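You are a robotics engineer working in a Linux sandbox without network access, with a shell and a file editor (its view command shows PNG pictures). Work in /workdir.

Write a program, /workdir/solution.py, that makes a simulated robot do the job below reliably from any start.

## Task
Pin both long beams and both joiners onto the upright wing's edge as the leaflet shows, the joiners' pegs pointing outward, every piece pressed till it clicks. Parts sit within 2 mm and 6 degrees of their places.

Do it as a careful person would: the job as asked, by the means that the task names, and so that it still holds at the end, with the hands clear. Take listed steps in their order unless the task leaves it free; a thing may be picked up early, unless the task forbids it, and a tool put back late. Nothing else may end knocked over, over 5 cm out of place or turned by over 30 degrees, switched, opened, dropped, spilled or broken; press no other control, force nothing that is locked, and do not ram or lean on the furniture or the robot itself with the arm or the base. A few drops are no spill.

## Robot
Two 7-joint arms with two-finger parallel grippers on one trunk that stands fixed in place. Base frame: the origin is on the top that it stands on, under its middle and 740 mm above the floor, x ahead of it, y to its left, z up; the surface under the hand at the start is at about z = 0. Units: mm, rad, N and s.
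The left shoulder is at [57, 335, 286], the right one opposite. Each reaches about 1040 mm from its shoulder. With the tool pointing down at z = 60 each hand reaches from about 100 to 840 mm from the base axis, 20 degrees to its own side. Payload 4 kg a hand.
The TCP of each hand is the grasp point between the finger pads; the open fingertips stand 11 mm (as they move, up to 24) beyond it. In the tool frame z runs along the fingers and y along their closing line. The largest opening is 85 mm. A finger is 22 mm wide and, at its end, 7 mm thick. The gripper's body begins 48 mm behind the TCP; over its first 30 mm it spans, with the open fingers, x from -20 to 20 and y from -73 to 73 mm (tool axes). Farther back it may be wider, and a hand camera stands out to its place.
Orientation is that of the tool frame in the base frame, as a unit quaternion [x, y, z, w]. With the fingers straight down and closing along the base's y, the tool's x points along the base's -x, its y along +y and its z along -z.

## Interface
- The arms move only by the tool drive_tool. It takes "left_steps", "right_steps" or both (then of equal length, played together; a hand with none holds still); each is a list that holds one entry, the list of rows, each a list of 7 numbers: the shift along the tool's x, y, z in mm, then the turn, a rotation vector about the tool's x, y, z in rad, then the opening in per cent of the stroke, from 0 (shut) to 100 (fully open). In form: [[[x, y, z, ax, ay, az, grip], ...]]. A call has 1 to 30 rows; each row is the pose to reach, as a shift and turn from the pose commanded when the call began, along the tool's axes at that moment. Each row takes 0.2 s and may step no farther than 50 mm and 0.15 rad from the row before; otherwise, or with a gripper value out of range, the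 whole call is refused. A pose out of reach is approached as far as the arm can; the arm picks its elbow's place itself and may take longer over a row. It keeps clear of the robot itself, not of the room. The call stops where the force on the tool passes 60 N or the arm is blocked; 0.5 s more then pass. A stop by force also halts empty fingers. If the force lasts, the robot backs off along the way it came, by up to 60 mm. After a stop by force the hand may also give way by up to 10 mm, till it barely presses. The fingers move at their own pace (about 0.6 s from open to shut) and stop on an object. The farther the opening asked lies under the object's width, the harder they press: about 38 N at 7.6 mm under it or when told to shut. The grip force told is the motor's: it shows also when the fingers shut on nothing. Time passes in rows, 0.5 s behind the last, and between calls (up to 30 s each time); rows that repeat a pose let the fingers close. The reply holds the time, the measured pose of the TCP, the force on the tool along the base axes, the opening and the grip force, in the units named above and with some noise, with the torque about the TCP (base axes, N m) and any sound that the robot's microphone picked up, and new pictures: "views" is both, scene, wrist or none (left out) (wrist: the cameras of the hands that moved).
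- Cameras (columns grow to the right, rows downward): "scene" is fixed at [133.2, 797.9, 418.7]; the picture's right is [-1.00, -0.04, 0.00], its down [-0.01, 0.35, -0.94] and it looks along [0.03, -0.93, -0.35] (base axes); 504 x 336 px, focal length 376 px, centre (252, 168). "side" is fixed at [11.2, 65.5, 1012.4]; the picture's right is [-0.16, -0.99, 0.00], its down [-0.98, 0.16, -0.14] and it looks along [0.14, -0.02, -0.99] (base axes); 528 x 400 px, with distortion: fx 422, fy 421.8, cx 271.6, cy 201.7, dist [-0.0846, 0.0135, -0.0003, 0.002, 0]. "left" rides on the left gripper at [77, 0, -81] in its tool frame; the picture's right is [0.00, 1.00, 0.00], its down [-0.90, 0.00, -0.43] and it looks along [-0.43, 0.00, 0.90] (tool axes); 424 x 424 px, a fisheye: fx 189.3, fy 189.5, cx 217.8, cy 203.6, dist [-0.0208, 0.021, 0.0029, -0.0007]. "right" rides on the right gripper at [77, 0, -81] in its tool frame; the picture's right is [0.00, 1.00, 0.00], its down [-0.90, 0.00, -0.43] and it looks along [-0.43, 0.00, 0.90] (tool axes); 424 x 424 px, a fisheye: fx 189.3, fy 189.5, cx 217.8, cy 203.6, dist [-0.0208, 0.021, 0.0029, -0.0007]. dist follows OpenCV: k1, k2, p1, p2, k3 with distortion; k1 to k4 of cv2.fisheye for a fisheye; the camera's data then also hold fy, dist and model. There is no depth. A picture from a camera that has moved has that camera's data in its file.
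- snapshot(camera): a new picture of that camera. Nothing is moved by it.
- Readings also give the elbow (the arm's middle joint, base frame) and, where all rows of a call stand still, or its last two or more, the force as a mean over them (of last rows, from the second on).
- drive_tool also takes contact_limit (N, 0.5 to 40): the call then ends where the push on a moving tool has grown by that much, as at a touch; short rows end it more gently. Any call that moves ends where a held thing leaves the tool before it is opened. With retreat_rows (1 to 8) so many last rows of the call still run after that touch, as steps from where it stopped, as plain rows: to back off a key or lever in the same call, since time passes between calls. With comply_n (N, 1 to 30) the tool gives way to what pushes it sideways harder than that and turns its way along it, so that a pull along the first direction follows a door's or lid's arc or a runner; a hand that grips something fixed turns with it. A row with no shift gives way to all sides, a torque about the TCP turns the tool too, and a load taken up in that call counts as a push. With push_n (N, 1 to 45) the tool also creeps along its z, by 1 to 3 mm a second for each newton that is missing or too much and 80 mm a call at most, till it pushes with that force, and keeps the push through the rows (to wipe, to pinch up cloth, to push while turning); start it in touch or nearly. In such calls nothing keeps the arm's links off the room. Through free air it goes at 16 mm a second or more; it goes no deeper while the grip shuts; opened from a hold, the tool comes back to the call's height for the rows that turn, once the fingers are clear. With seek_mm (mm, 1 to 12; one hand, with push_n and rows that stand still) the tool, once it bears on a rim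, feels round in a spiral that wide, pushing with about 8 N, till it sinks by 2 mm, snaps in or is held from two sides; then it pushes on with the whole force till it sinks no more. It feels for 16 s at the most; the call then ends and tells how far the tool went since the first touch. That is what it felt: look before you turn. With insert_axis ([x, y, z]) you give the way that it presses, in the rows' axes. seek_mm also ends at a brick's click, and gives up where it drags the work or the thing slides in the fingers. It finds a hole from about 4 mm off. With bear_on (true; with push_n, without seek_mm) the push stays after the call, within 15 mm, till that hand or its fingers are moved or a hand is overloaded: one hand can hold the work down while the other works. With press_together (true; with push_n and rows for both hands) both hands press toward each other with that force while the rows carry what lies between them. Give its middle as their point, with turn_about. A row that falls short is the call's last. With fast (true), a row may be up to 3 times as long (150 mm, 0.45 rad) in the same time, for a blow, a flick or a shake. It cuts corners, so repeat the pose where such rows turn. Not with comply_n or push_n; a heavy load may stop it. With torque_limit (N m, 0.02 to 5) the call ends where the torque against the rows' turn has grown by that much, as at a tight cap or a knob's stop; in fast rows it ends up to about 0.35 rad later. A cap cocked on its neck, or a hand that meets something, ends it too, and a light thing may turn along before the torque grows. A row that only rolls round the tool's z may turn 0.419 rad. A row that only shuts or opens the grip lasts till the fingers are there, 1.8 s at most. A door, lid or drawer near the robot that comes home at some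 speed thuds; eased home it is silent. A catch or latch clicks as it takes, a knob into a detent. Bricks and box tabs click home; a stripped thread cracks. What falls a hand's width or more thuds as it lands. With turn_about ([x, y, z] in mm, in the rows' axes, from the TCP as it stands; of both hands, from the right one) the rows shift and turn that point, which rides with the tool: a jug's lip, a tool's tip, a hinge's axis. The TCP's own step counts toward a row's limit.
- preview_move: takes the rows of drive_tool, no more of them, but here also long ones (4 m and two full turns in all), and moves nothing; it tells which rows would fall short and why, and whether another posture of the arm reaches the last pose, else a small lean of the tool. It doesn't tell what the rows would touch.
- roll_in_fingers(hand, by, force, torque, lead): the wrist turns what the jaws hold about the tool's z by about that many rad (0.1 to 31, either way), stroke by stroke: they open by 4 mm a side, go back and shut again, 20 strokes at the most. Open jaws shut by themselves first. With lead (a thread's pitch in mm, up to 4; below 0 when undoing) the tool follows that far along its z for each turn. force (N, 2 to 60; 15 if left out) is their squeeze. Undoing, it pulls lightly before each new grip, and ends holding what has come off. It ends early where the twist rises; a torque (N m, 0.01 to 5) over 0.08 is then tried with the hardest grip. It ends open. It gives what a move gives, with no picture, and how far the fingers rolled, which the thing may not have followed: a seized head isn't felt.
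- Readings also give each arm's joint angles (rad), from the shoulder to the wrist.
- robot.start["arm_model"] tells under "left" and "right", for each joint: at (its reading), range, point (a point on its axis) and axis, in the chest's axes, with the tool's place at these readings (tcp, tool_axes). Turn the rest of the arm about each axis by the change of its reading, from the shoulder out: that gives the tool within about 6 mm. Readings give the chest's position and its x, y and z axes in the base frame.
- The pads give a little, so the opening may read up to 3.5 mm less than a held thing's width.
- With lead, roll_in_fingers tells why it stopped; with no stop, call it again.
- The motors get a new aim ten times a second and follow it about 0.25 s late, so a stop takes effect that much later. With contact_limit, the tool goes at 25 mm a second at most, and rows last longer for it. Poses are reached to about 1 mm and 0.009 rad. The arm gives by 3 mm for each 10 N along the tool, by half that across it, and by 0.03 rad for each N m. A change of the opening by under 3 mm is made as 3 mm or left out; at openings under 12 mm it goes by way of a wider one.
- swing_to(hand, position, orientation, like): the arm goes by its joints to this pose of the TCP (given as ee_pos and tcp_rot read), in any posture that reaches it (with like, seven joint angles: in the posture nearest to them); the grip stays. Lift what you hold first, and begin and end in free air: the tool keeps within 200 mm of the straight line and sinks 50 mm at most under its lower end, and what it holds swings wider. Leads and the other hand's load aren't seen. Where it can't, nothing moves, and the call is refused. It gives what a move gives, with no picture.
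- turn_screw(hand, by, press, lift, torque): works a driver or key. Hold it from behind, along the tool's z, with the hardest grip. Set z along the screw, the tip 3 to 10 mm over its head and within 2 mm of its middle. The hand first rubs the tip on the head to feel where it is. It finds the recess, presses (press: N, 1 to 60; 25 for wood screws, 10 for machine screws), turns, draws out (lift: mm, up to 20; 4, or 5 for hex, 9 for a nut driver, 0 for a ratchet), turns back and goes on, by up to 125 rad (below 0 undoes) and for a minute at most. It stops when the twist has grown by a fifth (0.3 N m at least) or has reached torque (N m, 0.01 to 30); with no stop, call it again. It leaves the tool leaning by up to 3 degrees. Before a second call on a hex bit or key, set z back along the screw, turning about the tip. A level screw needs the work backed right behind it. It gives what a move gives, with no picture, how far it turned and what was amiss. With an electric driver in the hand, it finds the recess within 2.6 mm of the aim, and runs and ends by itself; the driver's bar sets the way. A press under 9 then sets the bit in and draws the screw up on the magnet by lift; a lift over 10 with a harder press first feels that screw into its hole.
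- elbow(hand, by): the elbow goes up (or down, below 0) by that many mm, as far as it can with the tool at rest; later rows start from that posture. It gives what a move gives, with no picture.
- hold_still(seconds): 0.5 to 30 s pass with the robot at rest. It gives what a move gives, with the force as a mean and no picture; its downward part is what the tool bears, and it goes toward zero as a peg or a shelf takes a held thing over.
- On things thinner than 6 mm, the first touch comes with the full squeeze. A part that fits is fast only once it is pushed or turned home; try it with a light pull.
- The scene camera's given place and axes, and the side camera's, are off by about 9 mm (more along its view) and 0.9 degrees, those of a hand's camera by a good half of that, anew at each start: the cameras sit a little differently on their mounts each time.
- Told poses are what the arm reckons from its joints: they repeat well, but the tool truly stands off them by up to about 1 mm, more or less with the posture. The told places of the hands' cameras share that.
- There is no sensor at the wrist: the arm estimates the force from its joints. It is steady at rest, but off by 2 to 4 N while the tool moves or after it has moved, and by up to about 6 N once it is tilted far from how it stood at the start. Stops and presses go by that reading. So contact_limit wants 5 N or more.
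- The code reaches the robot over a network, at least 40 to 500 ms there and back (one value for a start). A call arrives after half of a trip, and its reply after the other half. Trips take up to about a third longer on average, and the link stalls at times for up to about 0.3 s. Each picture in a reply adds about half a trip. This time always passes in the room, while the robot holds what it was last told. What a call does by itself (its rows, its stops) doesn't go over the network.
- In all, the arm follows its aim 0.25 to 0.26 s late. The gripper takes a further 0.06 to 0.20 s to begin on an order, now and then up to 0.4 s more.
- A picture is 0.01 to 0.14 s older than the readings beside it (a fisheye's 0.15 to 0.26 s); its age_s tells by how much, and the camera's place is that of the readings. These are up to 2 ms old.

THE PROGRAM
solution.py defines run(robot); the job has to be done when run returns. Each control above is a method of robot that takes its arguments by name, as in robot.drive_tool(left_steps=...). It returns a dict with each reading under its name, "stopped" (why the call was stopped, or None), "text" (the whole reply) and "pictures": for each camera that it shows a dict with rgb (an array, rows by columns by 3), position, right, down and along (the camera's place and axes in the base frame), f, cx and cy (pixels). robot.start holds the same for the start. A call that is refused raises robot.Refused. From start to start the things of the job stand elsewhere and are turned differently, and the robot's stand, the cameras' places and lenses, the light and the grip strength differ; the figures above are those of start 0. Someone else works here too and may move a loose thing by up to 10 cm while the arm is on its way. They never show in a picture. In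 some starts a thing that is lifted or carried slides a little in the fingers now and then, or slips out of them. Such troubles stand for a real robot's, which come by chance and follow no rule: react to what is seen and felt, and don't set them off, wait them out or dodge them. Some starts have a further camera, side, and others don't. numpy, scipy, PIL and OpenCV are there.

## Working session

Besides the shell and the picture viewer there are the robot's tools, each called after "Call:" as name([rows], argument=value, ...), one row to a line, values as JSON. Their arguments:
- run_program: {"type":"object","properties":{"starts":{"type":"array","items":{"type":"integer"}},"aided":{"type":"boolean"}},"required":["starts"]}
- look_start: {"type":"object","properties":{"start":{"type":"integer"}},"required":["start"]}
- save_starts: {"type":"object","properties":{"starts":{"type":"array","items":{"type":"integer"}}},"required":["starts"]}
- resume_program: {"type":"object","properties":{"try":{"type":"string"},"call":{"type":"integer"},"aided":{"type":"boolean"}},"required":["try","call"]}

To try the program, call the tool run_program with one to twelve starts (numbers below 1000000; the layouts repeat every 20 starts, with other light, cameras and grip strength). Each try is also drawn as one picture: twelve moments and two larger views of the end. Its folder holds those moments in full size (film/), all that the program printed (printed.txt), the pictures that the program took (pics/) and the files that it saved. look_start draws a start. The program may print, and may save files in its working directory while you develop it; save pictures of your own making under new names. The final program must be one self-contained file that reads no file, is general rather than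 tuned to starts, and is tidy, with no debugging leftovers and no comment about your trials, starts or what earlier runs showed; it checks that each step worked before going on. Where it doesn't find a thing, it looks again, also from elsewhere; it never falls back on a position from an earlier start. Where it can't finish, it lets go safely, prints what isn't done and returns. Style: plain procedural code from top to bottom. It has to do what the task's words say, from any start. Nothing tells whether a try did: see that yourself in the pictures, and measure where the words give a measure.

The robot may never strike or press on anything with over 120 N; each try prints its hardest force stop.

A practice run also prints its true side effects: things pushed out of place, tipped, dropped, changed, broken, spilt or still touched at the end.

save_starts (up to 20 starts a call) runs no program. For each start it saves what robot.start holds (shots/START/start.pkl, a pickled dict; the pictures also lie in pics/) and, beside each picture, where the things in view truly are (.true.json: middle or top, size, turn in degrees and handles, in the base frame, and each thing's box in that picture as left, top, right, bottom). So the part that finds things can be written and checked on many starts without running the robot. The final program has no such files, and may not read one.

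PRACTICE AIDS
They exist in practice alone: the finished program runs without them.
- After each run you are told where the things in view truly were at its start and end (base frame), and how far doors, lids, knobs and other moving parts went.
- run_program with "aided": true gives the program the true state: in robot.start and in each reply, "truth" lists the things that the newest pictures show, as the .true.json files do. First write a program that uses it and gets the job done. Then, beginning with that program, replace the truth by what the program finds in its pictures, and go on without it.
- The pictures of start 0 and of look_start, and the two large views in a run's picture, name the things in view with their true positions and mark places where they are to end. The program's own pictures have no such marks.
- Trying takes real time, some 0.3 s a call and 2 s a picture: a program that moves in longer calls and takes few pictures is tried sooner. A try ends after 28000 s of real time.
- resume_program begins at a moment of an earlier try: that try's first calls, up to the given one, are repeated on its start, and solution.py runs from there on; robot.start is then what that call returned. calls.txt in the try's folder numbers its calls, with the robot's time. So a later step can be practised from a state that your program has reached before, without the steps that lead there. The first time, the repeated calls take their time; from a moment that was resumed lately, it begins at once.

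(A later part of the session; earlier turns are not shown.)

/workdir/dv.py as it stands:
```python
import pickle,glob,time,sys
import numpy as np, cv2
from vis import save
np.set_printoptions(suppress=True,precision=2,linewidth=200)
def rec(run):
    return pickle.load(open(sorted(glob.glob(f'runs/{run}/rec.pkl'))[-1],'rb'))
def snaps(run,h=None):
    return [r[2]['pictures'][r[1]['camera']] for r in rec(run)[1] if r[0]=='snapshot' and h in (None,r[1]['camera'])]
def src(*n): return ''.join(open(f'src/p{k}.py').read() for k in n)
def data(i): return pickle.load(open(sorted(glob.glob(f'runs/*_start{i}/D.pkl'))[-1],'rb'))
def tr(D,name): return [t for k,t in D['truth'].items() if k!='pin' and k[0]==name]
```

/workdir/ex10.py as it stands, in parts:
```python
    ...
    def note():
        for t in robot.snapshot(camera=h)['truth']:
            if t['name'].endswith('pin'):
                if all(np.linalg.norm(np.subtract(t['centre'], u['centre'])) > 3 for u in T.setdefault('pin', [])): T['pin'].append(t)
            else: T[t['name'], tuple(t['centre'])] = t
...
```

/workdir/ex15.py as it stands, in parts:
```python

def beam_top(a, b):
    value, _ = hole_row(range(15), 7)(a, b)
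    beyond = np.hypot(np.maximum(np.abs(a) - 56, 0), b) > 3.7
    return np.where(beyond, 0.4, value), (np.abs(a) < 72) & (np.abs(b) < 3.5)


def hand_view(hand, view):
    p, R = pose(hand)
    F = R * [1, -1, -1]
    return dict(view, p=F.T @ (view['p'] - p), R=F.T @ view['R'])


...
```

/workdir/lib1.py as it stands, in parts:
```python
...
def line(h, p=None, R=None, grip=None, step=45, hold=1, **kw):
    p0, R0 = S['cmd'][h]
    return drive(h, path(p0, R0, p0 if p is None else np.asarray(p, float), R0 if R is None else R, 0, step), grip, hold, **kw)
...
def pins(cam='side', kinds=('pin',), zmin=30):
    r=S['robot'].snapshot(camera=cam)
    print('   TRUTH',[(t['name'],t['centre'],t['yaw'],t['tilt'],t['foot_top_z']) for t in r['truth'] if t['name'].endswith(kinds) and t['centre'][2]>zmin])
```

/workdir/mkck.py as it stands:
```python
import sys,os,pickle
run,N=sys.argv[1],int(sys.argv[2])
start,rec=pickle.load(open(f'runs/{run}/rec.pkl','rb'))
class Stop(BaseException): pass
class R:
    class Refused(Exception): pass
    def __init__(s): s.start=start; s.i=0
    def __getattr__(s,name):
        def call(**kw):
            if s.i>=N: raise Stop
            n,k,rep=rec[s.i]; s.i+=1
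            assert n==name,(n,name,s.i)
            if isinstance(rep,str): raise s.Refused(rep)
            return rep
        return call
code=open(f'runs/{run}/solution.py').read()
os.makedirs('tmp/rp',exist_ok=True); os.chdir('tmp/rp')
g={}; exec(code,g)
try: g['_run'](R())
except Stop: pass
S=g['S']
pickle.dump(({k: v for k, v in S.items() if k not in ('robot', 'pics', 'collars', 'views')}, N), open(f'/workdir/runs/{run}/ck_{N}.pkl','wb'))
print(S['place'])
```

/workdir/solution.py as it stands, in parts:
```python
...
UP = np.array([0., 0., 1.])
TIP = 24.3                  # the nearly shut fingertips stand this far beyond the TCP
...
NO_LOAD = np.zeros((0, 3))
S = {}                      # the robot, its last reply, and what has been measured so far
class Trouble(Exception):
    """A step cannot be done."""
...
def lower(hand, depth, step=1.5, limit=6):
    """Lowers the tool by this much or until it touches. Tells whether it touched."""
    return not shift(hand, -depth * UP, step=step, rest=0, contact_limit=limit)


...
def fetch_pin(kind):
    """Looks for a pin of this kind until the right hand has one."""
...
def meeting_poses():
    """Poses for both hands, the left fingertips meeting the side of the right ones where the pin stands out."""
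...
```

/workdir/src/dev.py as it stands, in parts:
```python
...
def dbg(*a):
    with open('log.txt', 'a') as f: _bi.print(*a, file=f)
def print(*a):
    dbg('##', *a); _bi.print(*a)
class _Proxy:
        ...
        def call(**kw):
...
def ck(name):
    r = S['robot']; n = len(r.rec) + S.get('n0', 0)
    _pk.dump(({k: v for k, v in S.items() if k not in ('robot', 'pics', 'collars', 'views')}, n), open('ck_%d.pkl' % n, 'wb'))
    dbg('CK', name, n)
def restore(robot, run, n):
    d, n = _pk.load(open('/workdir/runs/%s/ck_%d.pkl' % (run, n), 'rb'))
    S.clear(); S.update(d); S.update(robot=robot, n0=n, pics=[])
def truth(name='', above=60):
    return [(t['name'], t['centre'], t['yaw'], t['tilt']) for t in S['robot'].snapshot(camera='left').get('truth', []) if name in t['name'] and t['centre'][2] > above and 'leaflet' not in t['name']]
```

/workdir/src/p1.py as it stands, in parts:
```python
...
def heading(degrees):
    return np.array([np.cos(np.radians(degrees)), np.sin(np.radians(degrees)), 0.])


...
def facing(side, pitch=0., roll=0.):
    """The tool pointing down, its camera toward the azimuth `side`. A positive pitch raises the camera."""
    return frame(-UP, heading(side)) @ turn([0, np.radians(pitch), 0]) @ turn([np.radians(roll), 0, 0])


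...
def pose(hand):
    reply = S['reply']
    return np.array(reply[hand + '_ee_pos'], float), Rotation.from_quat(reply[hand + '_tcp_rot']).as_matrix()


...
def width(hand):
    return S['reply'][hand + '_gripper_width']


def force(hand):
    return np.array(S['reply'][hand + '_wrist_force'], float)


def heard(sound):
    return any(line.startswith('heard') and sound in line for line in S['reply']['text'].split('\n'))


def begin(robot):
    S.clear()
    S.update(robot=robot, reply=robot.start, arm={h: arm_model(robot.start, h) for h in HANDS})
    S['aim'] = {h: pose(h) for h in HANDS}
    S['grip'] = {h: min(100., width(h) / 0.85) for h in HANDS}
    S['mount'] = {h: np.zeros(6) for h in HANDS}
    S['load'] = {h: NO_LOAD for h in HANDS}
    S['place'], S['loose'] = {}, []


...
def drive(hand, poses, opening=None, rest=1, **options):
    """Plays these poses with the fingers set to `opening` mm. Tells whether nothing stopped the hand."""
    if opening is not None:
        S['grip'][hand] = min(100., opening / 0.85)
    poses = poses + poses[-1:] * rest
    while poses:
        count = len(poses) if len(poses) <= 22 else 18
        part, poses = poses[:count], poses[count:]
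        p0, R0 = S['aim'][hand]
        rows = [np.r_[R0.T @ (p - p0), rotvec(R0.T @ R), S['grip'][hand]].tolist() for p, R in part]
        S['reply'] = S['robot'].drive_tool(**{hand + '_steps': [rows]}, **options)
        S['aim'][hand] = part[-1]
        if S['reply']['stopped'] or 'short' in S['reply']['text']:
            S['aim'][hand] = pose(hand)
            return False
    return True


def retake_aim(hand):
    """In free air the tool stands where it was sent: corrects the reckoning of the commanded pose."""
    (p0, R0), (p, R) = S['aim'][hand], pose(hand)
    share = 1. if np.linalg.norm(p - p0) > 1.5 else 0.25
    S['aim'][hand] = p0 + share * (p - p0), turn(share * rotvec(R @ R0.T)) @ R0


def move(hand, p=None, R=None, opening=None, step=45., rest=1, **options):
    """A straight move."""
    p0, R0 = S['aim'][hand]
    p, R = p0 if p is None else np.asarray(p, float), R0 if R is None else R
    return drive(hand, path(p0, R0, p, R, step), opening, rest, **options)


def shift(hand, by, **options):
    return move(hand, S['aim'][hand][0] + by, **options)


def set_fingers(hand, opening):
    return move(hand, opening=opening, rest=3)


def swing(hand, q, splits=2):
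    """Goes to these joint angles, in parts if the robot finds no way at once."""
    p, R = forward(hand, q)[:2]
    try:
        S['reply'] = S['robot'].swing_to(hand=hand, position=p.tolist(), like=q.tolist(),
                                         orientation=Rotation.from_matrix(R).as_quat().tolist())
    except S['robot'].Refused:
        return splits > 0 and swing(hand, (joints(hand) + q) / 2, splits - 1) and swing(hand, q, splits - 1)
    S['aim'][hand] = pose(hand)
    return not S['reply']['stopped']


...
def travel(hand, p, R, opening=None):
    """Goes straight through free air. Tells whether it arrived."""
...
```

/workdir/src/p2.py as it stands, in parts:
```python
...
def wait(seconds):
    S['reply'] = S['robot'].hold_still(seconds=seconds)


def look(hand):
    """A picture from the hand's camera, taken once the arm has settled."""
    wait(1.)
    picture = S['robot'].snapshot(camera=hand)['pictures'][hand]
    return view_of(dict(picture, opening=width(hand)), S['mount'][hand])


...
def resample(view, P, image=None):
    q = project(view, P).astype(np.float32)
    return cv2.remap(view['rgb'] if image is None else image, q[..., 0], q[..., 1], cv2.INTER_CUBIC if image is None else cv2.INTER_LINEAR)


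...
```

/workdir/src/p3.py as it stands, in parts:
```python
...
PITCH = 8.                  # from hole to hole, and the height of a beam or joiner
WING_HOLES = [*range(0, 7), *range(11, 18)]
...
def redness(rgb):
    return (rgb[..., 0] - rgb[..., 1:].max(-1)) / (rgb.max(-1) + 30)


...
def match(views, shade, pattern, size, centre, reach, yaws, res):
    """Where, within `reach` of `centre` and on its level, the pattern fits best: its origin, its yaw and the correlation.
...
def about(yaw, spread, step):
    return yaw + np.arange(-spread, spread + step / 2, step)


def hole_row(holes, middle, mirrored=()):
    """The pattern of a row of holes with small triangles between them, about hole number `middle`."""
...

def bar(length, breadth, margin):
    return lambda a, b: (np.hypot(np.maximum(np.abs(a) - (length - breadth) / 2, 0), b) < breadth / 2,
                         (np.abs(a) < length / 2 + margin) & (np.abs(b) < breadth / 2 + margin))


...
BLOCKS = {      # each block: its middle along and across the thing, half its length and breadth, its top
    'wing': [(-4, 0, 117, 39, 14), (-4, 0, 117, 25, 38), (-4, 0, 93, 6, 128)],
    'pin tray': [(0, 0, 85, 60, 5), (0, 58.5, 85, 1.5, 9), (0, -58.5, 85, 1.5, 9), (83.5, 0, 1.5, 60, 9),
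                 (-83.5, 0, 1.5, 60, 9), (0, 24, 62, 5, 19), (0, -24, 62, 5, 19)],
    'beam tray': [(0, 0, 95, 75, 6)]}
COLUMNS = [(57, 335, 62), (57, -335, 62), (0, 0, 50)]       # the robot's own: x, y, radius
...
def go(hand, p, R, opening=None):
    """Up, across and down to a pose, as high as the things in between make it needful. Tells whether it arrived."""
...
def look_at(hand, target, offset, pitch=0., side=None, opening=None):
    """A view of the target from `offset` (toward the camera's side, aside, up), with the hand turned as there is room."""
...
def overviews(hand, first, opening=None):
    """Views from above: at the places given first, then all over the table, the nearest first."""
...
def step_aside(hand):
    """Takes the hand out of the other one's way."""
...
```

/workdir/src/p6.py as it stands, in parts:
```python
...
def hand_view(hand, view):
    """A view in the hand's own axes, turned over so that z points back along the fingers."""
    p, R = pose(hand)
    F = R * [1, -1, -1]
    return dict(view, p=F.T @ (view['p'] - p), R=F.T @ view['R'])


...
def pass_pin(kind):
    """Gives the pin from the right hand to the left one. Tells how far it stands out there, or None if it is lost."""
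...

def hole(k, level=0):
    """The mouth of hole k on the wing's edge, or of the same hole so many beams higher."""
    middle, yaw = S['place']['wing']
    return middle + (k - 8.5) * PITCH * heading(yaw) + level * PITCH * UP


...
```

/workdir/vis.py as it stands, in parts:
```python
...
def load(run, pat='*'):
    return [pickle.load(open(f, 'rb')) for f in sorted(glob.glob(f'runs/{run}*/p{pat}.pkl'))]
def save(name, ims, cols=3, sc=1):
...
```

View /workdir/tmp/a.png

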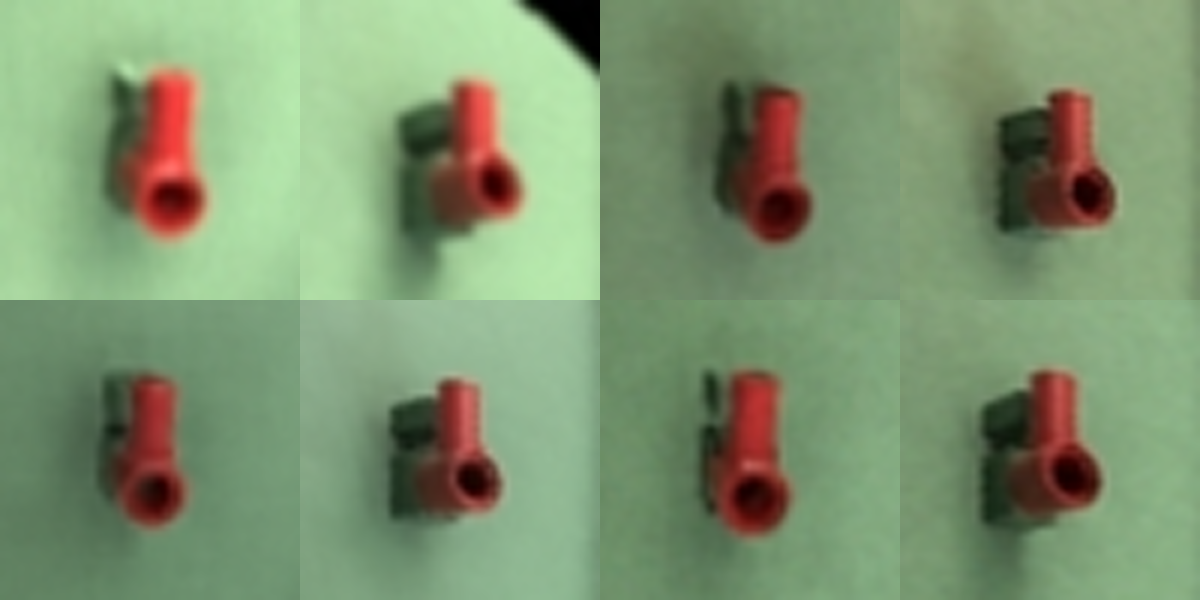

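```bash
cd /workdir && python3 - <<'E'
import re
s=open('src/p6.py').read()
s=s[:s.index('def hole(k')].rstrip()+'\n'
open('src/p6.py','w').write(s)
s=open('src/p1.py').read()
s=s.replace('''def heard(sound):
    return any(line.startswith('heard') and sound in line for line in S['reply']['text'].split('\\n'))
''','''def note(reply):
    """Keeps the robot's newest reply, and counts the clicks that it heard."""
    S['reply'] = reply
    S['clicks'] += sum(line.count('snap') for line in reply['text'].split('\\n') if line.startswith('heard'))
''')
s=s.replace("S['reply'] = S['robot'].drive_tool(**{hand + '_steps': [rows]}, **options)","note(S['robot'].drive_tool(**{hand + '_steps': [rows]}, **options))")
s=s.replace("""S['reply'] = S['robot'].swing_to(hand=hand, position=p.tolist(), like=q.tolist(),
                                         orientation=Rotation.from_matrix(R).as_quat().tolist())""","""note(S['robot'].swing_to(hand=hand, position=p.tolist(), like=q.tolist(),
                                 orientation=Rotation.from_matrix(R).as_quat().tolist()))""")
s=s.replace("S['place'], S['loose'] = {}, []","S.update(place={}, loose=[], seen=[], clicks=0, pins=[], beams=[])")
open('src/p1.py','w').write(s)
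s=open('src/p2.py').read()
s=s.replace("S['reply'] = S['robot'].hold_still(seconds=seconds)","note(S['robot'].hold_still(seconds=seconds))")
open('src/p2.py','w').write(s)
s=open('src/p3.py').read()
s=s.replace("(-4, 0, 93, 6, 128)]","(-4, 0, 93, 6, 119)]")
s=s.replace("'beam tray': [(0, 0, 95, 75, 6)]","'beam tray': [(0, 0, 95, 75, 6)]")
s=s.replace('''def bar(length''','''def beam_top(a, b):
    beyond = np.hypot(np.maximum(np.abs(a) - 56, 0), b) > 3.7
    return np.where(beyond, 0.4, hole_row(range(15), 7)(a, b)[0]), (np.abs(a) < 72) & (np.abs(b) < 3.5)


def joiner_top(a, b):
    r = np.hypot(a, b)
    return (r > 2.3) & ((r < 3.8) | (a > 0) & (a < 12) & (np.abs(b) < 2.4)), (a > -6) & (a < 14.5) & (np.abs(b) < 6)


def bar(length''')
s=s.replace("return (rgb[..., 0] - rgb[..., 1:].max(-1)) / (rgb.max(-1) + 30)","return (rgb[..., 0] - rgb[..., 1]) / (rgb[..., 1].mean() + 30)")
open('src/p3.py','w').write(s)
E
cat > src/p7.py <<'E'


# ---------------------------------------------------------------- beams and joiners

DEPTH = 6.5                 # the fingertips reach this far down the sides of a beam or joiner
TRAY_TOP = 20.              # the height of their tops as they lie in their tray


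def match_part(kind, views, near, reach, yaws, res):
    if kind == 'beam':
        return match(views, darkness, beam_top, (72, 4), near, reach, yaws, res)
    middle, yaw, score = match(views, redness, joiner_top, (15, 6), near - 2 * UP, reach, yaws, res)
    return middle + 2 * UP, yaw, score


def take_part(hand, kind, middle, yaw, along):
    """Measures the beam or joiner lying there and takes it, `along` mm from its middle. Tells whether the hand has it."""
    view = look_at(hand, middle, (0, 0, 115), side=yaw, opening=16)
    if view is None:
        return False
    middle, yaw, score = match_part(kind, [view], middle, 20, about(yaw, 16, 1), 0.5)
    middle, yaw, score = match_part(kind, [view], middle, 1, about(yaw, 2, 0.2), 0.1)
    dbg(kind, middle.round(1), round(yaw, 1), round(score, 2), [t for t in truth(kind, 0) if np.linalg.norm(t[1] - middle) < 12])
    R = facing(yaw)
    p = middle + along * heading(yaw) + (TIP - DEPTH) * UP
    if score < 0.6 or not (go(hand, p + 25 * UP, R, 16) and travel(hand, p + 10 * UP, R)):
        return False
    wait(0.5)
    if not lower(hand, 10, 3):
        wait(0.5)
        set_fingers(hand, 0)
    move(hand, p + 30 * UP, R, step=8)
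    retake_aim(hand)
    dbg('width', width(hand))
    return width(hand) > 5


def fetch_part(hand, kind, along):
    """Looks for a beam or joiner until the hand has one."""
    call(hand)
    wing = S['place']['wing']
    middle = wing[0] + 260 * heading(wing[1])
    for view in overviews(hand, [middle + offset for offset in ([20, 0, 0], [20, 50, 0], [70, 0, 0])], 16):
        yaws = about(-90, 90, 1.5) if kind == 'beam' else about(-90, 180, 10)
        place, yaw, score = match_part(kind, [view], view['p'] * [1, 1, 0] + TRAY_TOP * UP, 130, yaws, 1.)
        dbg('rough', place.round(1), yaw, round(score, 2))
        if score > 0.5 and take_part(hand, kind, place, yaw, along):
            ends = (-60 - along, 60 - along) if kind == 'beam' else (-4, 12)
            S['load'][hand] = np.array([(x, 0, TIP + 2) for x in np.linspace(*ends, 13)])
            return
    raise Trouble('no %s is to be found' % kind)


# ---------------------------------------------------------------- the work on the wing's edge

def hole(k, level=0):
    """The mouth of hole k on the wing's edge, or of the same hole so many beams higher."""
    middle, yaw = S['place']['wing']
    return middle + (k - 8.5) * PITCH * heading(yaw) + level * PITCH * UP


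def measure_edge(hand, turned=0., asides=(0,)):
    """Measures where the edge stands now, by the holes of the wing or of the topmost beam. Gives one of the views."""
    level, yaw = len(S['beams']), S['place']['wing'][1]
    k = S['beams'][-1] if level else 8.5
    pattern = beam_top if level else hole_row([k for k in WING_HOLES if k not in S['pins']], 8.5, range(7))
    views = [look_at(hand, hole(k + more, level), (0, aside, 146), side=yaw + turned) for more in (-5, 5) for aside in asides]
    if None not in views:
        middle, yaw, score = match(views, darkness, pattern, (73, 4), hole(k, level), 5, about(yaw, 2, 0.5), 0.25)
        middle, yaw, score = match(views, darkness, pattern, (73, 4), middle, 0.5, about(yaw, 0.5, 0.1), 0.1)
        dbg('edge', (middle - hole(k, level)).round(1), (middle - (k - 8.5) * PITCH * heading(yaw)).round(1), round(yaw, 1), round(score, 2))
        if score > 0.4:
            S['place']['wing'] = middle - (k - 8.5) * PITCH * heading(yaw) - level * PITCH * UP, yaw
            return views[0]
    raise Trouble('the edge of the wing is not where it was')


def centre_camera(hand):
    """Sees the edge with the hand turned both ways: half the difference is what is left of the camera's error."""
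    measure_edge(hand, 180.)
    other = S['place']['wing'][0]
    view = measure_edge(hand)
    middle, yaw = S['place']['wing']
    S['mount'][hand][:3] += view['R'].T @ (other - middle) / 2
    S['place']['wing'] = (middle + other) / 2, yaw


SEARCH = [(0, 0), (1, 0), (-1, 0), (0, 1), (0, -1), (2, 0), (-2, 0), (1, 1), (-1, -1), (1, -1), (-1, 1)]


def put_on(hand, p, R, free, most):
    """Brings what the hand holds home to the pose p, the last `free` mm in its hole or on its pins. Tells whether it clicked."""
    clicks, click = S['clicks'], False
    rel = lambda: ((S['aim'][hand][0] - p).round(1)[2], (pose(hand)[0] - p).round(1), force(hand), width(hand))
    go(hand, p + (free + 15) * UP, R)
    for offset in SEARCH:
        above = p + R[:, :2] @ offset + (free + 3.5) * UP
        travel(hand, above, R)
        wait(1.)
        touched = lower(hand, free + 3.5)
        dbg('down', offset, touched, *rel())
        if pose(hand)[0][2] < p[2] + 3.5:
            break
        move(hand, above, R)
    else:
        return False
    for i in range(25):
        if S['clicks'] > clicks or force(hand)[2] > most:
            break
        shift(hand, -0.8 * UP)
    dbg('pushed', i, *rel())
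    return S['clicks'] > clicks


def let_go(hand):
    here = pose(hand)[0]
    move(hand, np.r_[S['aim'][hand][0][:2], here[2] - 0.5])
    set_fingers(hand, width(hand) + 8)
    S['load'][hand] = NO_LOAD
    move(hand, here + 30 * UP, step=8)
    retake_aim(hand)


def set_pin(kind, k):
    fetch_pin(kind)
    out = pass_pin(kind)
    step_aside('right')
    S['load']['left'] = np.array([[0, 0, TIP + out]])
    measure_edge('left')
    done = put_on('left', hole(k, len(S['beams'])) + (TIP + out - PITCH) * UP, facing(S['place']['wing'][1]), 8, 20)
    let_go('left')
    S['pins'].append(k)


def set_beam(first, grip):
    hand = 'left'
    fetch_part(hand, 'beam', (grip - first - 7) * PITCH)
    measure_edge(hand, asides=(-15, 15))
    view = hand_view(hand, look(hand))
    middle, yaw, score = match_part('beam', [view], np.array([(first + 7 - grip) * PITCH, 0, DEPTH - TIP]), 6, about(0, 2, 0.1), 0.15)
    dbg('in hand', middle.round(1), round(yaw, 1), round(score, 2))
    R = facing(S['place']['wing'][1] - yaw)
    p = hole(first + 7, len(S['beams']) + 1) - R @ (middle * [1, -1, -1])
    done = put_on(hand, p, R, 16 if first == 0 else 8, 28)
    let_go(hand)
    S['beams'].append(first + 7)


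def set_joiner(k, level, turned):
    hand = 'left'
    fetch_part(hand, 'joiner', 0)
    S['pics'].append(look(hand))
    measure_edge(hand)
    S['pics'].append(look(hand))
    done = put_on(hand, hole(k, level + 1) + (TIP - DEPTH) * UP, facing(S['place']['wing'][1] + turned), 16 - 8 * level, 25)
    let_go(hand)


def press(hand, k, level, most):
    """Presses on the work above hole k with the shut fingertips."""
    p, R = hole(k, level) + TIP * UP, facing(S['place']['wing'][1])
    go(hand, p + 25 * UP, R, 0)
    travel(hand, p + 4 * UP, R)
    wait(0.5)
    lower(hand, 8)
    for i in range(25):
        if force(hand)[2] > most:
            break
        shift(hand, -1.5 * UP)
    dbg('pressed', k, (pose(hand)[0] - p).round(1), force(hand))
    move(hand, p + 25 * UP, step=8)
    retake_aim(hand)
E
cat > ex16.py <<'E'


def run(robot):
    restore(robot, '026_start9', 595)
    S.update(clicks=0, pins=[0, 17, 6, 11], beams=[7])
    h = 'left'
    let_go(h)
    dbg(truth())
    centre_camera(h)
    for k in (11, 6, 2): press(h, k, 1, 25); dbg(truth())
    ck('beam 1')
    set_joiner(17, 0, 0)
    dbg(truth()); ck('joiner 1')
    for k in (3, 14):
        set_pin('short', k)
        dbg(truth()); ck('pin')
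    set_beam(3, 10)
    dbg(truth()); ck('beam 2')
    for k in (14, 4): press(h, k, 2, 25); dbg(truth())
    set_joiner(0, 1, 180)
    dbg(truth()); ck('joiner 2')
    import pickle; pickle.dump(S['pics'], open('V.pkl', 'wb'))
E
cat src/p[0-7].py ex16.py src/dev.py > solution.py
cat > lg.sh <<'E'
#!/bin/bash
# notes of a run, each with the number of the call before it
awk '/^[0-9]+ (dr|sw|ho|el|snap)/{n=$1; if ($0 ~ /short by|REFUSED|stopped by|blocked|heard|left the/) {l=$0; sub(/ F \[.*\] w/," w",l); sub(/q \[[^]]*\]/,"",l); print substr(l,1,170)}; next}{print n": "$0}' runs/$1/log.txt | sed "s/np.float64//g; s/  */ /g; s/\.0\b//g; s/'long pin', /L/g; s/'short pin', /S/g; s/'long beam', /B/g; s/'joiner', /J/g; s/, /,/g"
E
```

```text
(no output)
```

Call:
resume_program(try="026_start9", call=595, aided=true)

```text
start 9: the program ran to its end; ended at 1919 s after 560 calls; force stops 0; side effects: none; picture: runs/027_start9/film.png
truly, at the start (base frame, mm): long pin middle [289.0, 287.0, 3.0], turned 52.0 degrees; long pin middle [203.0, 274.0, 3.0], turned 146.0 degrees; short pin middle [222.0, 219.0, 8.0], turned -110.0 degrees; short pin middle [245.0, 89.0, 3.0], turned 133.0 degrees; short pin middle [273.0, 241.0, 8.0], turned 138.0 degrees; long beam middle [277.0, -310.0, 16.0], turned -90.0 degrees; long beam middle [317.0, -310.0, 16.0], turned -90.0 degrees; joiner middle [240.0, -276.0, 16.0], turned -90.0 degrees; wing leaflet middle [515.0, -104.0, 133.0], turned -101.0 degrees; upright wing middle [250.0, -60.0, 58.0], turned -90.0 degrees; slotted holder middle [250.0, -60.0, 19.0], turned -90.0 degrees; pin tray middle [270.0, 180.0, 10.0], turned -90.0 degrees; beam tray middle [280.0, -310.0, 7.0], turned -90.0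 degrees
truly, at the end (base frame, mm): long beam middle [250.0, -69.0, 114.0], turned -90.0 degrees; long beam middle [250.0, -45.0, 106.0], turned -90.0 degrees; joiner middle [250.0, 16.0, 114.0], turned 91.0 degrees; upright wing middle [250.0, -61.0, 58.0], turned -90.0 degrees; slotted holder middle [250.0, -60.0, 19.0], turned -90.0 degrees; pin tray middle [270.0, 182.0, 10.0], turned -90.0 degrees; wing leaflet middle [515.0, -104.0, 133.0], turned -101.0 degrees; beam tray middle [280.0, -310.0, 7.0], turned -90.0 degrees
```

```bash
cd /workdir && ./lg.sh 027_start9 | cut -c1-400
```

```text
4: [(L[250,-124,106],-102,1),(L[250,12,106],-161,1),(B[250,-44,106],-90,0)]
11: edge [-0.4 -0.2 0. ] [248.3 -55.5 110. ] -89.6 0.56
18: edge [0.1 0.8 0. ] [248.4 -54.8 110. ] -89.6 0.56
30: pressed 11 [ 0.9 -0.9 -1.3] [-1.4 4.3 25.5]
32: [(L[250,-124,106],-102,1),(B[250,-44,106],-90,0)]
44: pressed 6 [ 0.1 -0.6 -1.1] [-1.9 6.2 25.9]
46: [(L[250,-124,106],-102,1),(B[250,-44,106],-90,0)]
58: pressed 2 [ 0.6 0.1 -1.3] [-1.2 6.9 28.5]
60: [(L[250,-124,106],-102,1),(B[250,-44,106],-90,0)]
60: CK beam 1 655
63: rough [ 238.6 -271.2 20. ] -90 0.84
67: joiner [ 238.9 -270.9 20. ] -91 0.91 [(J[240,-276,16],-90,0)]
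74: width 7.6
84: edge [ 0. -0.5 0. ] [248.4 -55.6 110. ] -89.6 0.54
90: down (0,0) False -0 [0.1 0.2 0.9] [-0.8 -0.4 0.1] 7.6
99 drL 1148 2 [249.8,-123.5,127.1] w 7.6 q heard: snap
99: pushed 9 -7.2 [ 1. 0.1 -0.7] [-0.9 3.6 13.2] 7.6
103: [(L[250,-125,106],-102,1),(B[250,-44,106],-90,0),(J[250,-129,106],-88,0)]
103: CK joiner 1 698
119: pin short [273. 241.5 7.2] [0.74 0.66 0.15] 0.98
119: grip risk 0.14 side 32 pitch 0 open 14 [268.7 238.8 29.7]
124: touch True [ 0.6 0.6 -0.5]
127: width 5.9
143: pin short [124.6 208.6 2.5] [0.79 0.57 0.22] 0.97
143: grip risk 0.01 side 36 pitch 0 open 12 [124.6 208.6 24.7]
148: touch True [ 0.5 0.5 -0.2]
151: width 6.5
166: pin short [120.6 206.5 2.7] [0.81 0.59 0.08] 0.97
166: grip risk 0.14 side 36 pitch 0 open 12 [113.3 201.2 24.7]
171: touch True [-0.5 0.2 -0.1]
174: width 6.5
182: meet True [ 0.3 -0.4 4.1] [-0.4 -0.1 3.5]
184: both [ 0.6 -0.9 3.9] [-0.3 1.3 3.1] [ 1.51291515 -0.44283079 0.6891942 ] 4.9 6.5
190: left has 4.9
202: edge [0.2 0.1 0. ] [248.6 -55.5 110. ] -89.6 0.57
206: down (0,0) True 7 [0.6 0.1 7. ] [-0.3 -0.2 0.4] 4.9
210: down (1,0) True 7.3 [-0.7 -0.8 7.3] [ 0.6 -0.4 -0.1] 4.9
214: down (-1,0) True 7.2 [0.7 0.5 7.2] [0.1 0.1 0.3] 4.9
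218: down (0,1) True 7.4 [-1. 0.3 7.4] [-0.5 -0.1 0.5] 4.9
222: down (0,-1) True 7.2 [1.3 0.4 7.2] [-0.7 -0.6 1.5] 4.9
226: down (2,0) True 7.3 [-0.7 -1.8 7.3] [ 0. -0.4 0.6] 4.9
230: down (-2,0) True 7.2 [0.3 1.4 7.2] [ 0.1 -1.1 0.6] 4.9
234: down (1,1) True 7.3 [-0.6 -1.4 7.3] [-0.8 0.1 0.3] 4.9
238: down (-1,-1) True 7.2 [0.7 1.5 7.2] [-1. -1.2 1. ] 4.9
242: down (1,-1) False -0 [ 0.8 -0.9 0.6] [-0.9 0.3 2.8] 4.9
249 drL 1414 2 [249.7,-12.5,135.8] w 4.9 q heard: snap
249: pushed 7 -5.6 [ 1.4 -1. -0.8] [-0.9 2.9 12.5] 4.9
253: [(L[250,-125,106],-102,1),(L[250,12,106],-161,0),(S[250,-12,110],0,0),(B[250,-44,106],-90,0),(J[250,-129,106],-88,0)]
253: CK pin 848
270: pin short [245.5 89.6 2.6] [0.79 0.61 0.12] 0.95
270: grip risk 5.02 side 90 pitch -20 open 22 [245.5 91.6 27. ]
277: touch True [ 0.5 0.3 -0.5]
280 drR 1472 5 [245.4,91.7,47.5] w 0 q stopped in row 3 (right hand): the held thing left the tool; the commanded pose is now the measured one
280: width 0
283: tray (array([269.7290354 ,181.89927863,19. ]),(-90.2)) 0.87758636
294: pin short [245.3 86.4 1.9] [-0.12 0.99 -0.08] 0.94
294: grip risk 0.18 side 97 pitch -20 open 12 [245. 88.3 27. ]
301: touch True [-0.1 -0. -0.1]
304: width 5.9
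320: pin short [119.3 91.1 3. ] [-0.11 0.95 -0.3 ] 0.97
320: grip risk 0.01 side 97 pitch 0 open 12 [119.3 91.1 24.7]
325: touch True [ 0.4 0.1 -0.4]
328: width 6.5
343: pin short [120.3 91.6 2.4] [-0.94 0.35 0.02] 0.96
343: grip risk 0.14 side 160 pitch 0 open 12 [128.8 88.5 24.7]
348: touch True [ 0.1 0.3 -0.3]
351: width 6.5
359: meet True [-0.6 -0.4 3.2] [0.9 0.2 2.4]
361: both [-0.4 -1. 2.4] [0.9 0.8 2.4] [2.22955917 1.01472028 1.4454787 ] 4.9 6.5
367: left has 4.9
379: edge [-0.2 0. 0. ] [248.4 -55.5 110. ] -89.6 0.53
383: down (0,0) True 8.2 [0.1 0.2 8.2] [-1.7 0. 0.5] 4.9
387: down (1,0) True 8.3 [ 0.2 -1.1 8.3] [-1.7 -0.6 0.3] 4.9
391: down (-1,0) True 5.3 [-0. 1.7 5.3] [-0.6 0.3 -0.8] 4.9
395: down (0,1) True 8.4 [-1. -0.5 8.4] [-0.2 -0.6 0.1] 4.9
399: down (0,-1) True 8.1 [ 0.7 -0.1 8.1] [-1. 0.3 0.2] 4.9
403: down (2,0) True 8.4 [ 0.2 -1.9 8.4] [-0.7 0.1 1.4] 4.9
407: down (-2,0) True 5.9 [0.2 2. 5.9] [-0.3 0.8 0.5] 4.9
411: down (1,1) True 8.2 [-1. -1. 8.2] [-1.6 0. 0.5] 4.9
415: down (-1,-1) True 6.2 [0.8 0.8 6.2] [-1.7 -0.3 1.3] 4.9
419: down (1,-1) True 8.2 [ 1.1 -1.1 8.2] [-1. 0. 1.6] 4.9
423: down (-1,1) True 6 [-0.3 1. 6. ] [-0.2 -0.7 0.9] 4.9
428: [(B[250,-44,106],-90,0),(J[250,-129,106],-88,0)]
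428: CK pin 1023
431: rough [ 275.5 -309.2 20. ] -90 0.62
435: beam [ 275.2 -308.9 20. ] -90 0.76 [(B[277,-310,16],-90,0)]
442: width 7.6
457: edge [ 0.1 -0.1 0. ] [248.5 -55.6 110. ] -89.6 0.56
459: in hand [ 0.6 -1.7 -17.8] 0.2 0.34
463: down (0,0) True 7.3 [ 0.1 -0.3 7.3] [-0.8 1.7 1.2] 7.2
467: down (1,0) True 6.9 [ 0.4 -0.4 6.9] [-0.9 0.7 0.3] 7.2
471: down (-1,0) False 0.1 [-0.5 0.5 1.1] [-1.1 0.5 2.7] 7.2
484 drL 1809 2 [250.1,-67.4,135.4] w 7.2 q heard: snap
484: pushed 13 -10.3 [-0.1 -0.4 -0.4] [-2.4 3.3 22.1] 7.2
488: [(B[250,-68,114],-90,0),(B[250,-44,106],-90,0),(J[250,-128,106],-88,0)]
488: CK beam 2 1083
501: pressed 14 [ 0.7 -0.7 -1.4] [-1.1 8.2 26.9]
503: [(B[250,-69,114],-90,0),(B[250,-45,106],-90,0),(J[250,-129,106],-88,0)]
515: pressed 4 [ 0.5 -0.3 -1.2] [-1.3 6.4 26.4]
517: [(L[250,-125,106],-102,0),(B[250,-69,114],-90,0),(B[250,-45,106],-90,0),(J[250,-129,106],-88,0)]
521: rough [ 239.1 -341. 20. ] -90 0.85
525: joiner [ 238.9 -341. 20. ] -91 0.91 [(J[240,-346,16],-90,0)]
532: width 7.6
542: edge [-0.2 0.1 0. ] [248.2 -55.5 118. ] -89.6 0.68
549: down (0,0) False 0.1 [0.5 0.2 1.7] [-1. 0.2 3.2] 7.6
556 drL 1913 2 [248.9,12.3,136] w 7.6 q heard: snap
556: pushed 7 -5.5 [ 1.1 -0.2 0.2] [-0.8 0.8 14.8] 7.6
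560: [(B[250,-69,114],-90,0),(B[250,-45,106],-90,0),(J[250,16,114],91,0)]
560: CK joiner 2 1155
```

```bash
cd /workdir && grep -E '^(5|6|8|9|12|13|15|16|544|545|546|547|548) ' runs/027_start9/log.txt | cut -c1-200; cat > t4.py <<'E'
from dv import *
exec(src(0,1,2,3,4,5))
st,r=rec('027_start9')
ims=[]
for i,(n,kw,rep) in enumerate(r,1):
    if n=='snapshot' and i in (8,11,15,18): print(i,rep['pictures']['left']['position'],rep['pictures']['left']['along'])
    if n=='snapshot' and (176<i<203 or 353<i<380 or 74<i<87):
        p=rep['pictures'][kw['camera']]
        im=p['rgb'][170:270,167:267].copy()
        im=cv2.resize(im,None,fx=3,fy=3,interpolation=cv2.INTER_CUBIC); cv2.putText(im,'%d %s'%(i,kw['camera']),(3,14),0,0.5,(255,255,0)); ims.append(im)
save('tmp/a.png',ims,5,1)
E
python3 t4.py
```

```text
5 drL 1012 18 [249.5, -65.1, 170.4] F [-1.4, -0.3, 0.0] w 16.0 q [0.9, 0.5, -0.3, 1.7, 0.2, 1.0, -2.1]  
6 drL 1014 7 [249.1, -80.2, 175.0] F [-0.4, 0.1, 0.1] w 16.0 q [1.1, 0.5, -0.1, 1.7, 0.1, 1.0, -2.8]  
8 snap left
9 drL 1018 4 [249.0, -160.6, 175.1] F [-1.6, -0.7, -0.2] w 16.0 q   
12 drL 1026 18 [248.3, 15.2, 175.1] F [-1.0, -0.8, -0.1] w 16.0 q [0.5, 0.4, -0.7, 1.9, 0.3, 0.9, -0.6]  
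13 drL 1028 7 [246.7, 74.0, 175.2] F [-0.1, -1.0, -1.0] w 16.0 q [0.1, 0.4, -1.0, 2.1, 0.4, 0.9, 0.2]  
15 snap left
16 drL 1032 4 [248.3, -6.7, 174.8] F [0.1, -0.5, -1.6] w 16.0 q   
544 snap left
545 drL 1897 18 [248.5, 1.9, 165.3] F [-1.0, -0.1, 0.3] w 7.6 q [0.2, 0.9, -1.5, 1.9, 1.0, 1.3, 1.9]  
546 drL 1899 7 [248.4, 12.7, 159.2] F [-1.0, -0.3, -0.4] w 7.6 q [0.2, 1.1, -1.7, 2.0, 1.1, 1.5, 2.6]  
547 drL 1900 2 [247.5, 12.5, 147.6] F [-1.3, -0.6, -0.2] w 7.6 q   
548 hoR 1902 0 [307.6, -583.2, 354.5] F [-1.3, -0.9, 2.0] w 14.0 q [-0.7, 0.1, 0.1, 1.6, -0.0, 1.4, 0.0]  
8 [247.7  -3.5 257.1] [-0.   -0.43 -0.9 ]
11 [248.  -83.2 257.2] [-0.   -0.43 -0.9 ]
15 [246.5  -3.  257. ] [-0.    0.43 -0.9 ]
18 [247.6 -83.2 256.8] [-0.    0.43 -0.9 ]
```

View /workdir/tmp/a.png

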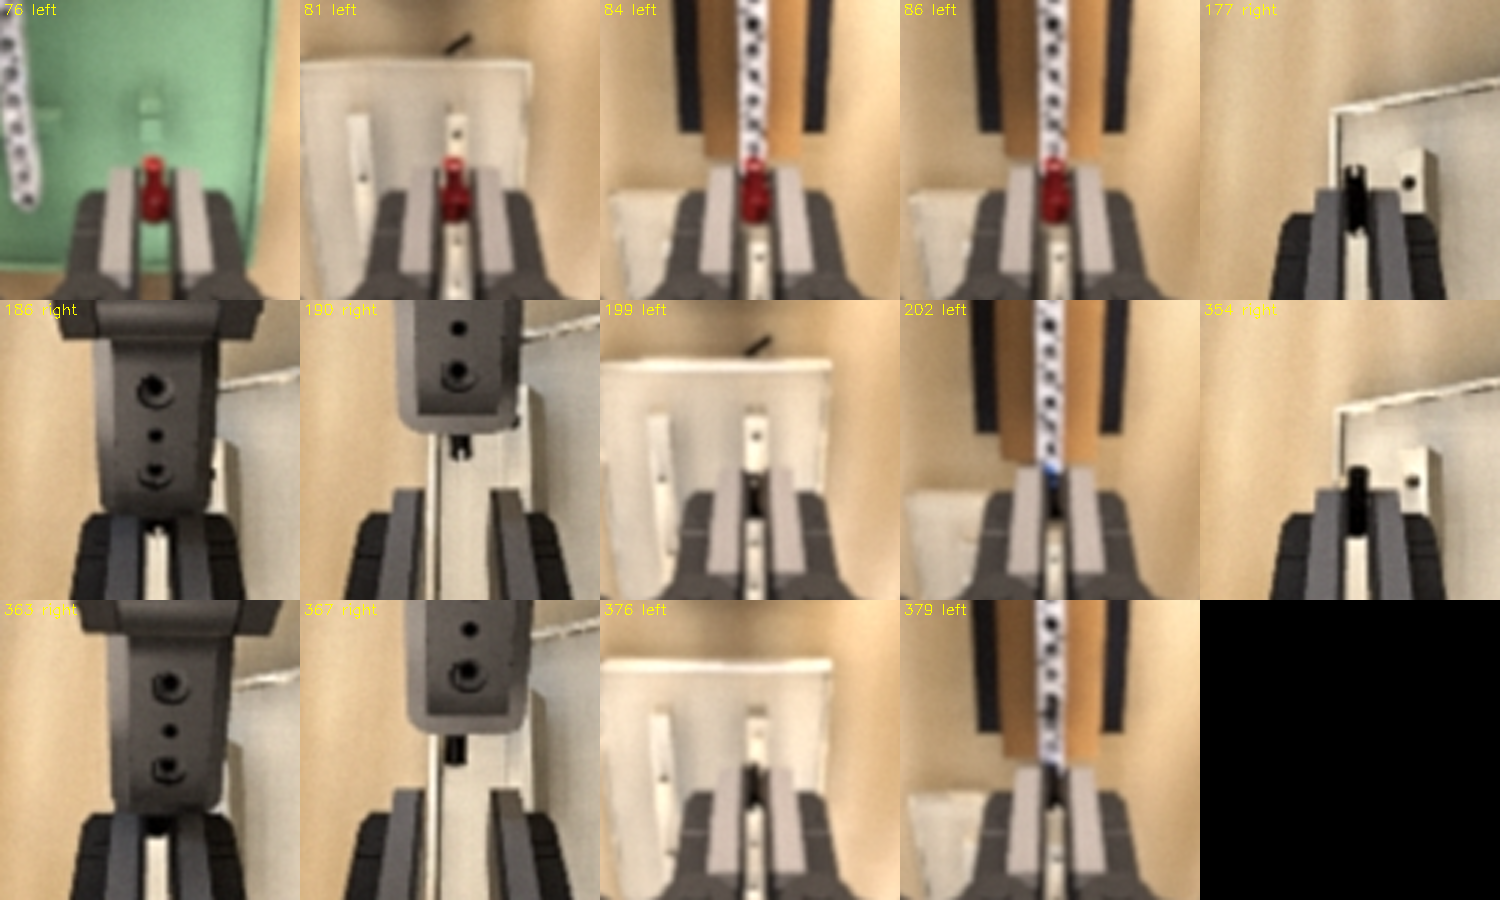

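```bash
cd /workdir && tail -1 runs/027_start9/calls.txt && python3 - <<'E'
s=open('mkck.py').read()
s=s.replace("run,N=sys.argv[1],int(sys.argv[2])","run,N=sys.argv[1],int(sys.argv[2])   # N counts this run's own calls")
s=s.replace("g={}; exec(code,g)","g={}; exec(code,g); g['ck']=lambda n:None")
s=s.replace("S=g['S']","S=g['S']; N+=S.get('n0',0); print('global',N)")
open('mkck.py','w').write(s)
E
python3 mkck.py 027_start9 365
cat > ex16.py <<'E'


def run(robot):
    restore(robot, '027_start9', 960)
    V = []
    p, R, q, Q = meeting_poses()
    S['aim']['right'] = pose('right')
    for back, down in ((77, 0), (77, 30), (65, 40)):
        dbg(travel('right', p - (back - 16) * R[:, 0] + down * R[:, 2], R))
        V.append(hand_view('left', look('right')))
    V.append(hand_view('left', look('left')))
    V.append(hand_view('right', look('right')))
    import pickle; pickle.dump(V, open('V.pkl', 'wb'))
E
cat src/p[0-7].py ex16.py src/dev.py > solution.py
```

```text
1155 1918.3 s snapshot
global 960
{'leaflet': (array([415., -87.,   8.]), np.float64(-99.0)), 'wing': (array([248.60113404, -55.52549956, 102.        ]), np.float64(-89.65)), 'pin tray': (array([269.7290354 , 181.89927863,  19.        ]), np.float64(-90.2))}
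```

Call:
resume_program(try="027_start9", call=960, aided=true)

```text
start 9: the program ran to its end; ended at 1641 s after 17 calls; force stops 1, the hardest at 70 N; side effects: wing pins is still touched; picture: runs/028_start9/film.png
truly, at the start (base frame, mm): long pin middle [289.0, 287.0, 3.0], turned 52.0 degrees; long pin middle [203.0, 274.0, 3.0], turned 146.0 degrees; short pin middle [222.0, 219.0, 8.0], turned -110.0 degrees; short pin middle [245.0, 89.0, 3.0], turned 133.0 degrees; short pin middle [273.0, 241.0, 8.0], turned 138.0 degrees; long beam middle [277.0, -310.0, 16.0], turned -90.0 degrees; long beam middle [317.0, -310.0, 16.0], turned -90.0 degrees; joiner middle [240.0, -276.0, 16.0], turned -90.0 degrees; wing leaflet middle [515.0, -104.0, 133.0], turned -101.0 degrees; upright wing middle [250.0, -60.0, 58.0], turned -90.0 degrees; slotted holder middle [250.0, -60.0, 19.0], turned -90.0 degrees; pin tray middle [270.0, 180.0, 10.0], turned -90.0 degrees; beam tray middle [280.0, -310.0, 7.0], turned -90.0 degrees
truly, at the end (base frame, mm): long beam middle [277.0, -310.0, 16.0], turned -90.0 degrees; long beam middle [250.0, -44.0, 106.0], turned -90.0 degrees; pin tray middle [258.0, 200.0, 10.0], turned -88.0 degrees; upright wing middle [250.0, -60.0, 58.0], turned -90.0 degrees; slotted holder middle [250.0, -60.0, 19.0], turned -90.0 degrees; wing leaflet middle [515.0, -104.0, 133.0], turned -101.0 degrees
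```

```bash
cd /workdir && ./lg.sh 028_start9 | cut -c1-300; cat > t4.py <<'E'
from dv import *
exec(src(0,1,2,3,4,5))
V=pickle.load(open('runs/028_start9/V.pkl','rb'))
ims=[v['rgb'] for v in V[:3]]
for v in V[:3]:
    print(v['p'])
    x,z=np.arange(-21,21,0.1),np.arange(0,-42,-0.1)
    P=np.stack(np.broadcast_arrays(x[None],0.,z[:,None]),-1)
    ims.append(resample(v,P))
for v in V[3:]:
    y,z=np.arange(-21,21,0.1),np.arange(10,-32,-0.1)
    P=np.stack(np.broadcast_arrays(11.,y[None],z[:,None]),-1)
    im=resample(v,P); im[:,210]=(255,0,0); im[343]=(255,0,0); ims.append(im)
save('tmp/a.png',ims,3,1)
E
python3 t4.py
```

```text
3: False
8: False
11: False
[  2.41  97.45 -14.48]
[ 4.62 75.74 -7.29]
[ 5.59 76.29 -5.73]
```

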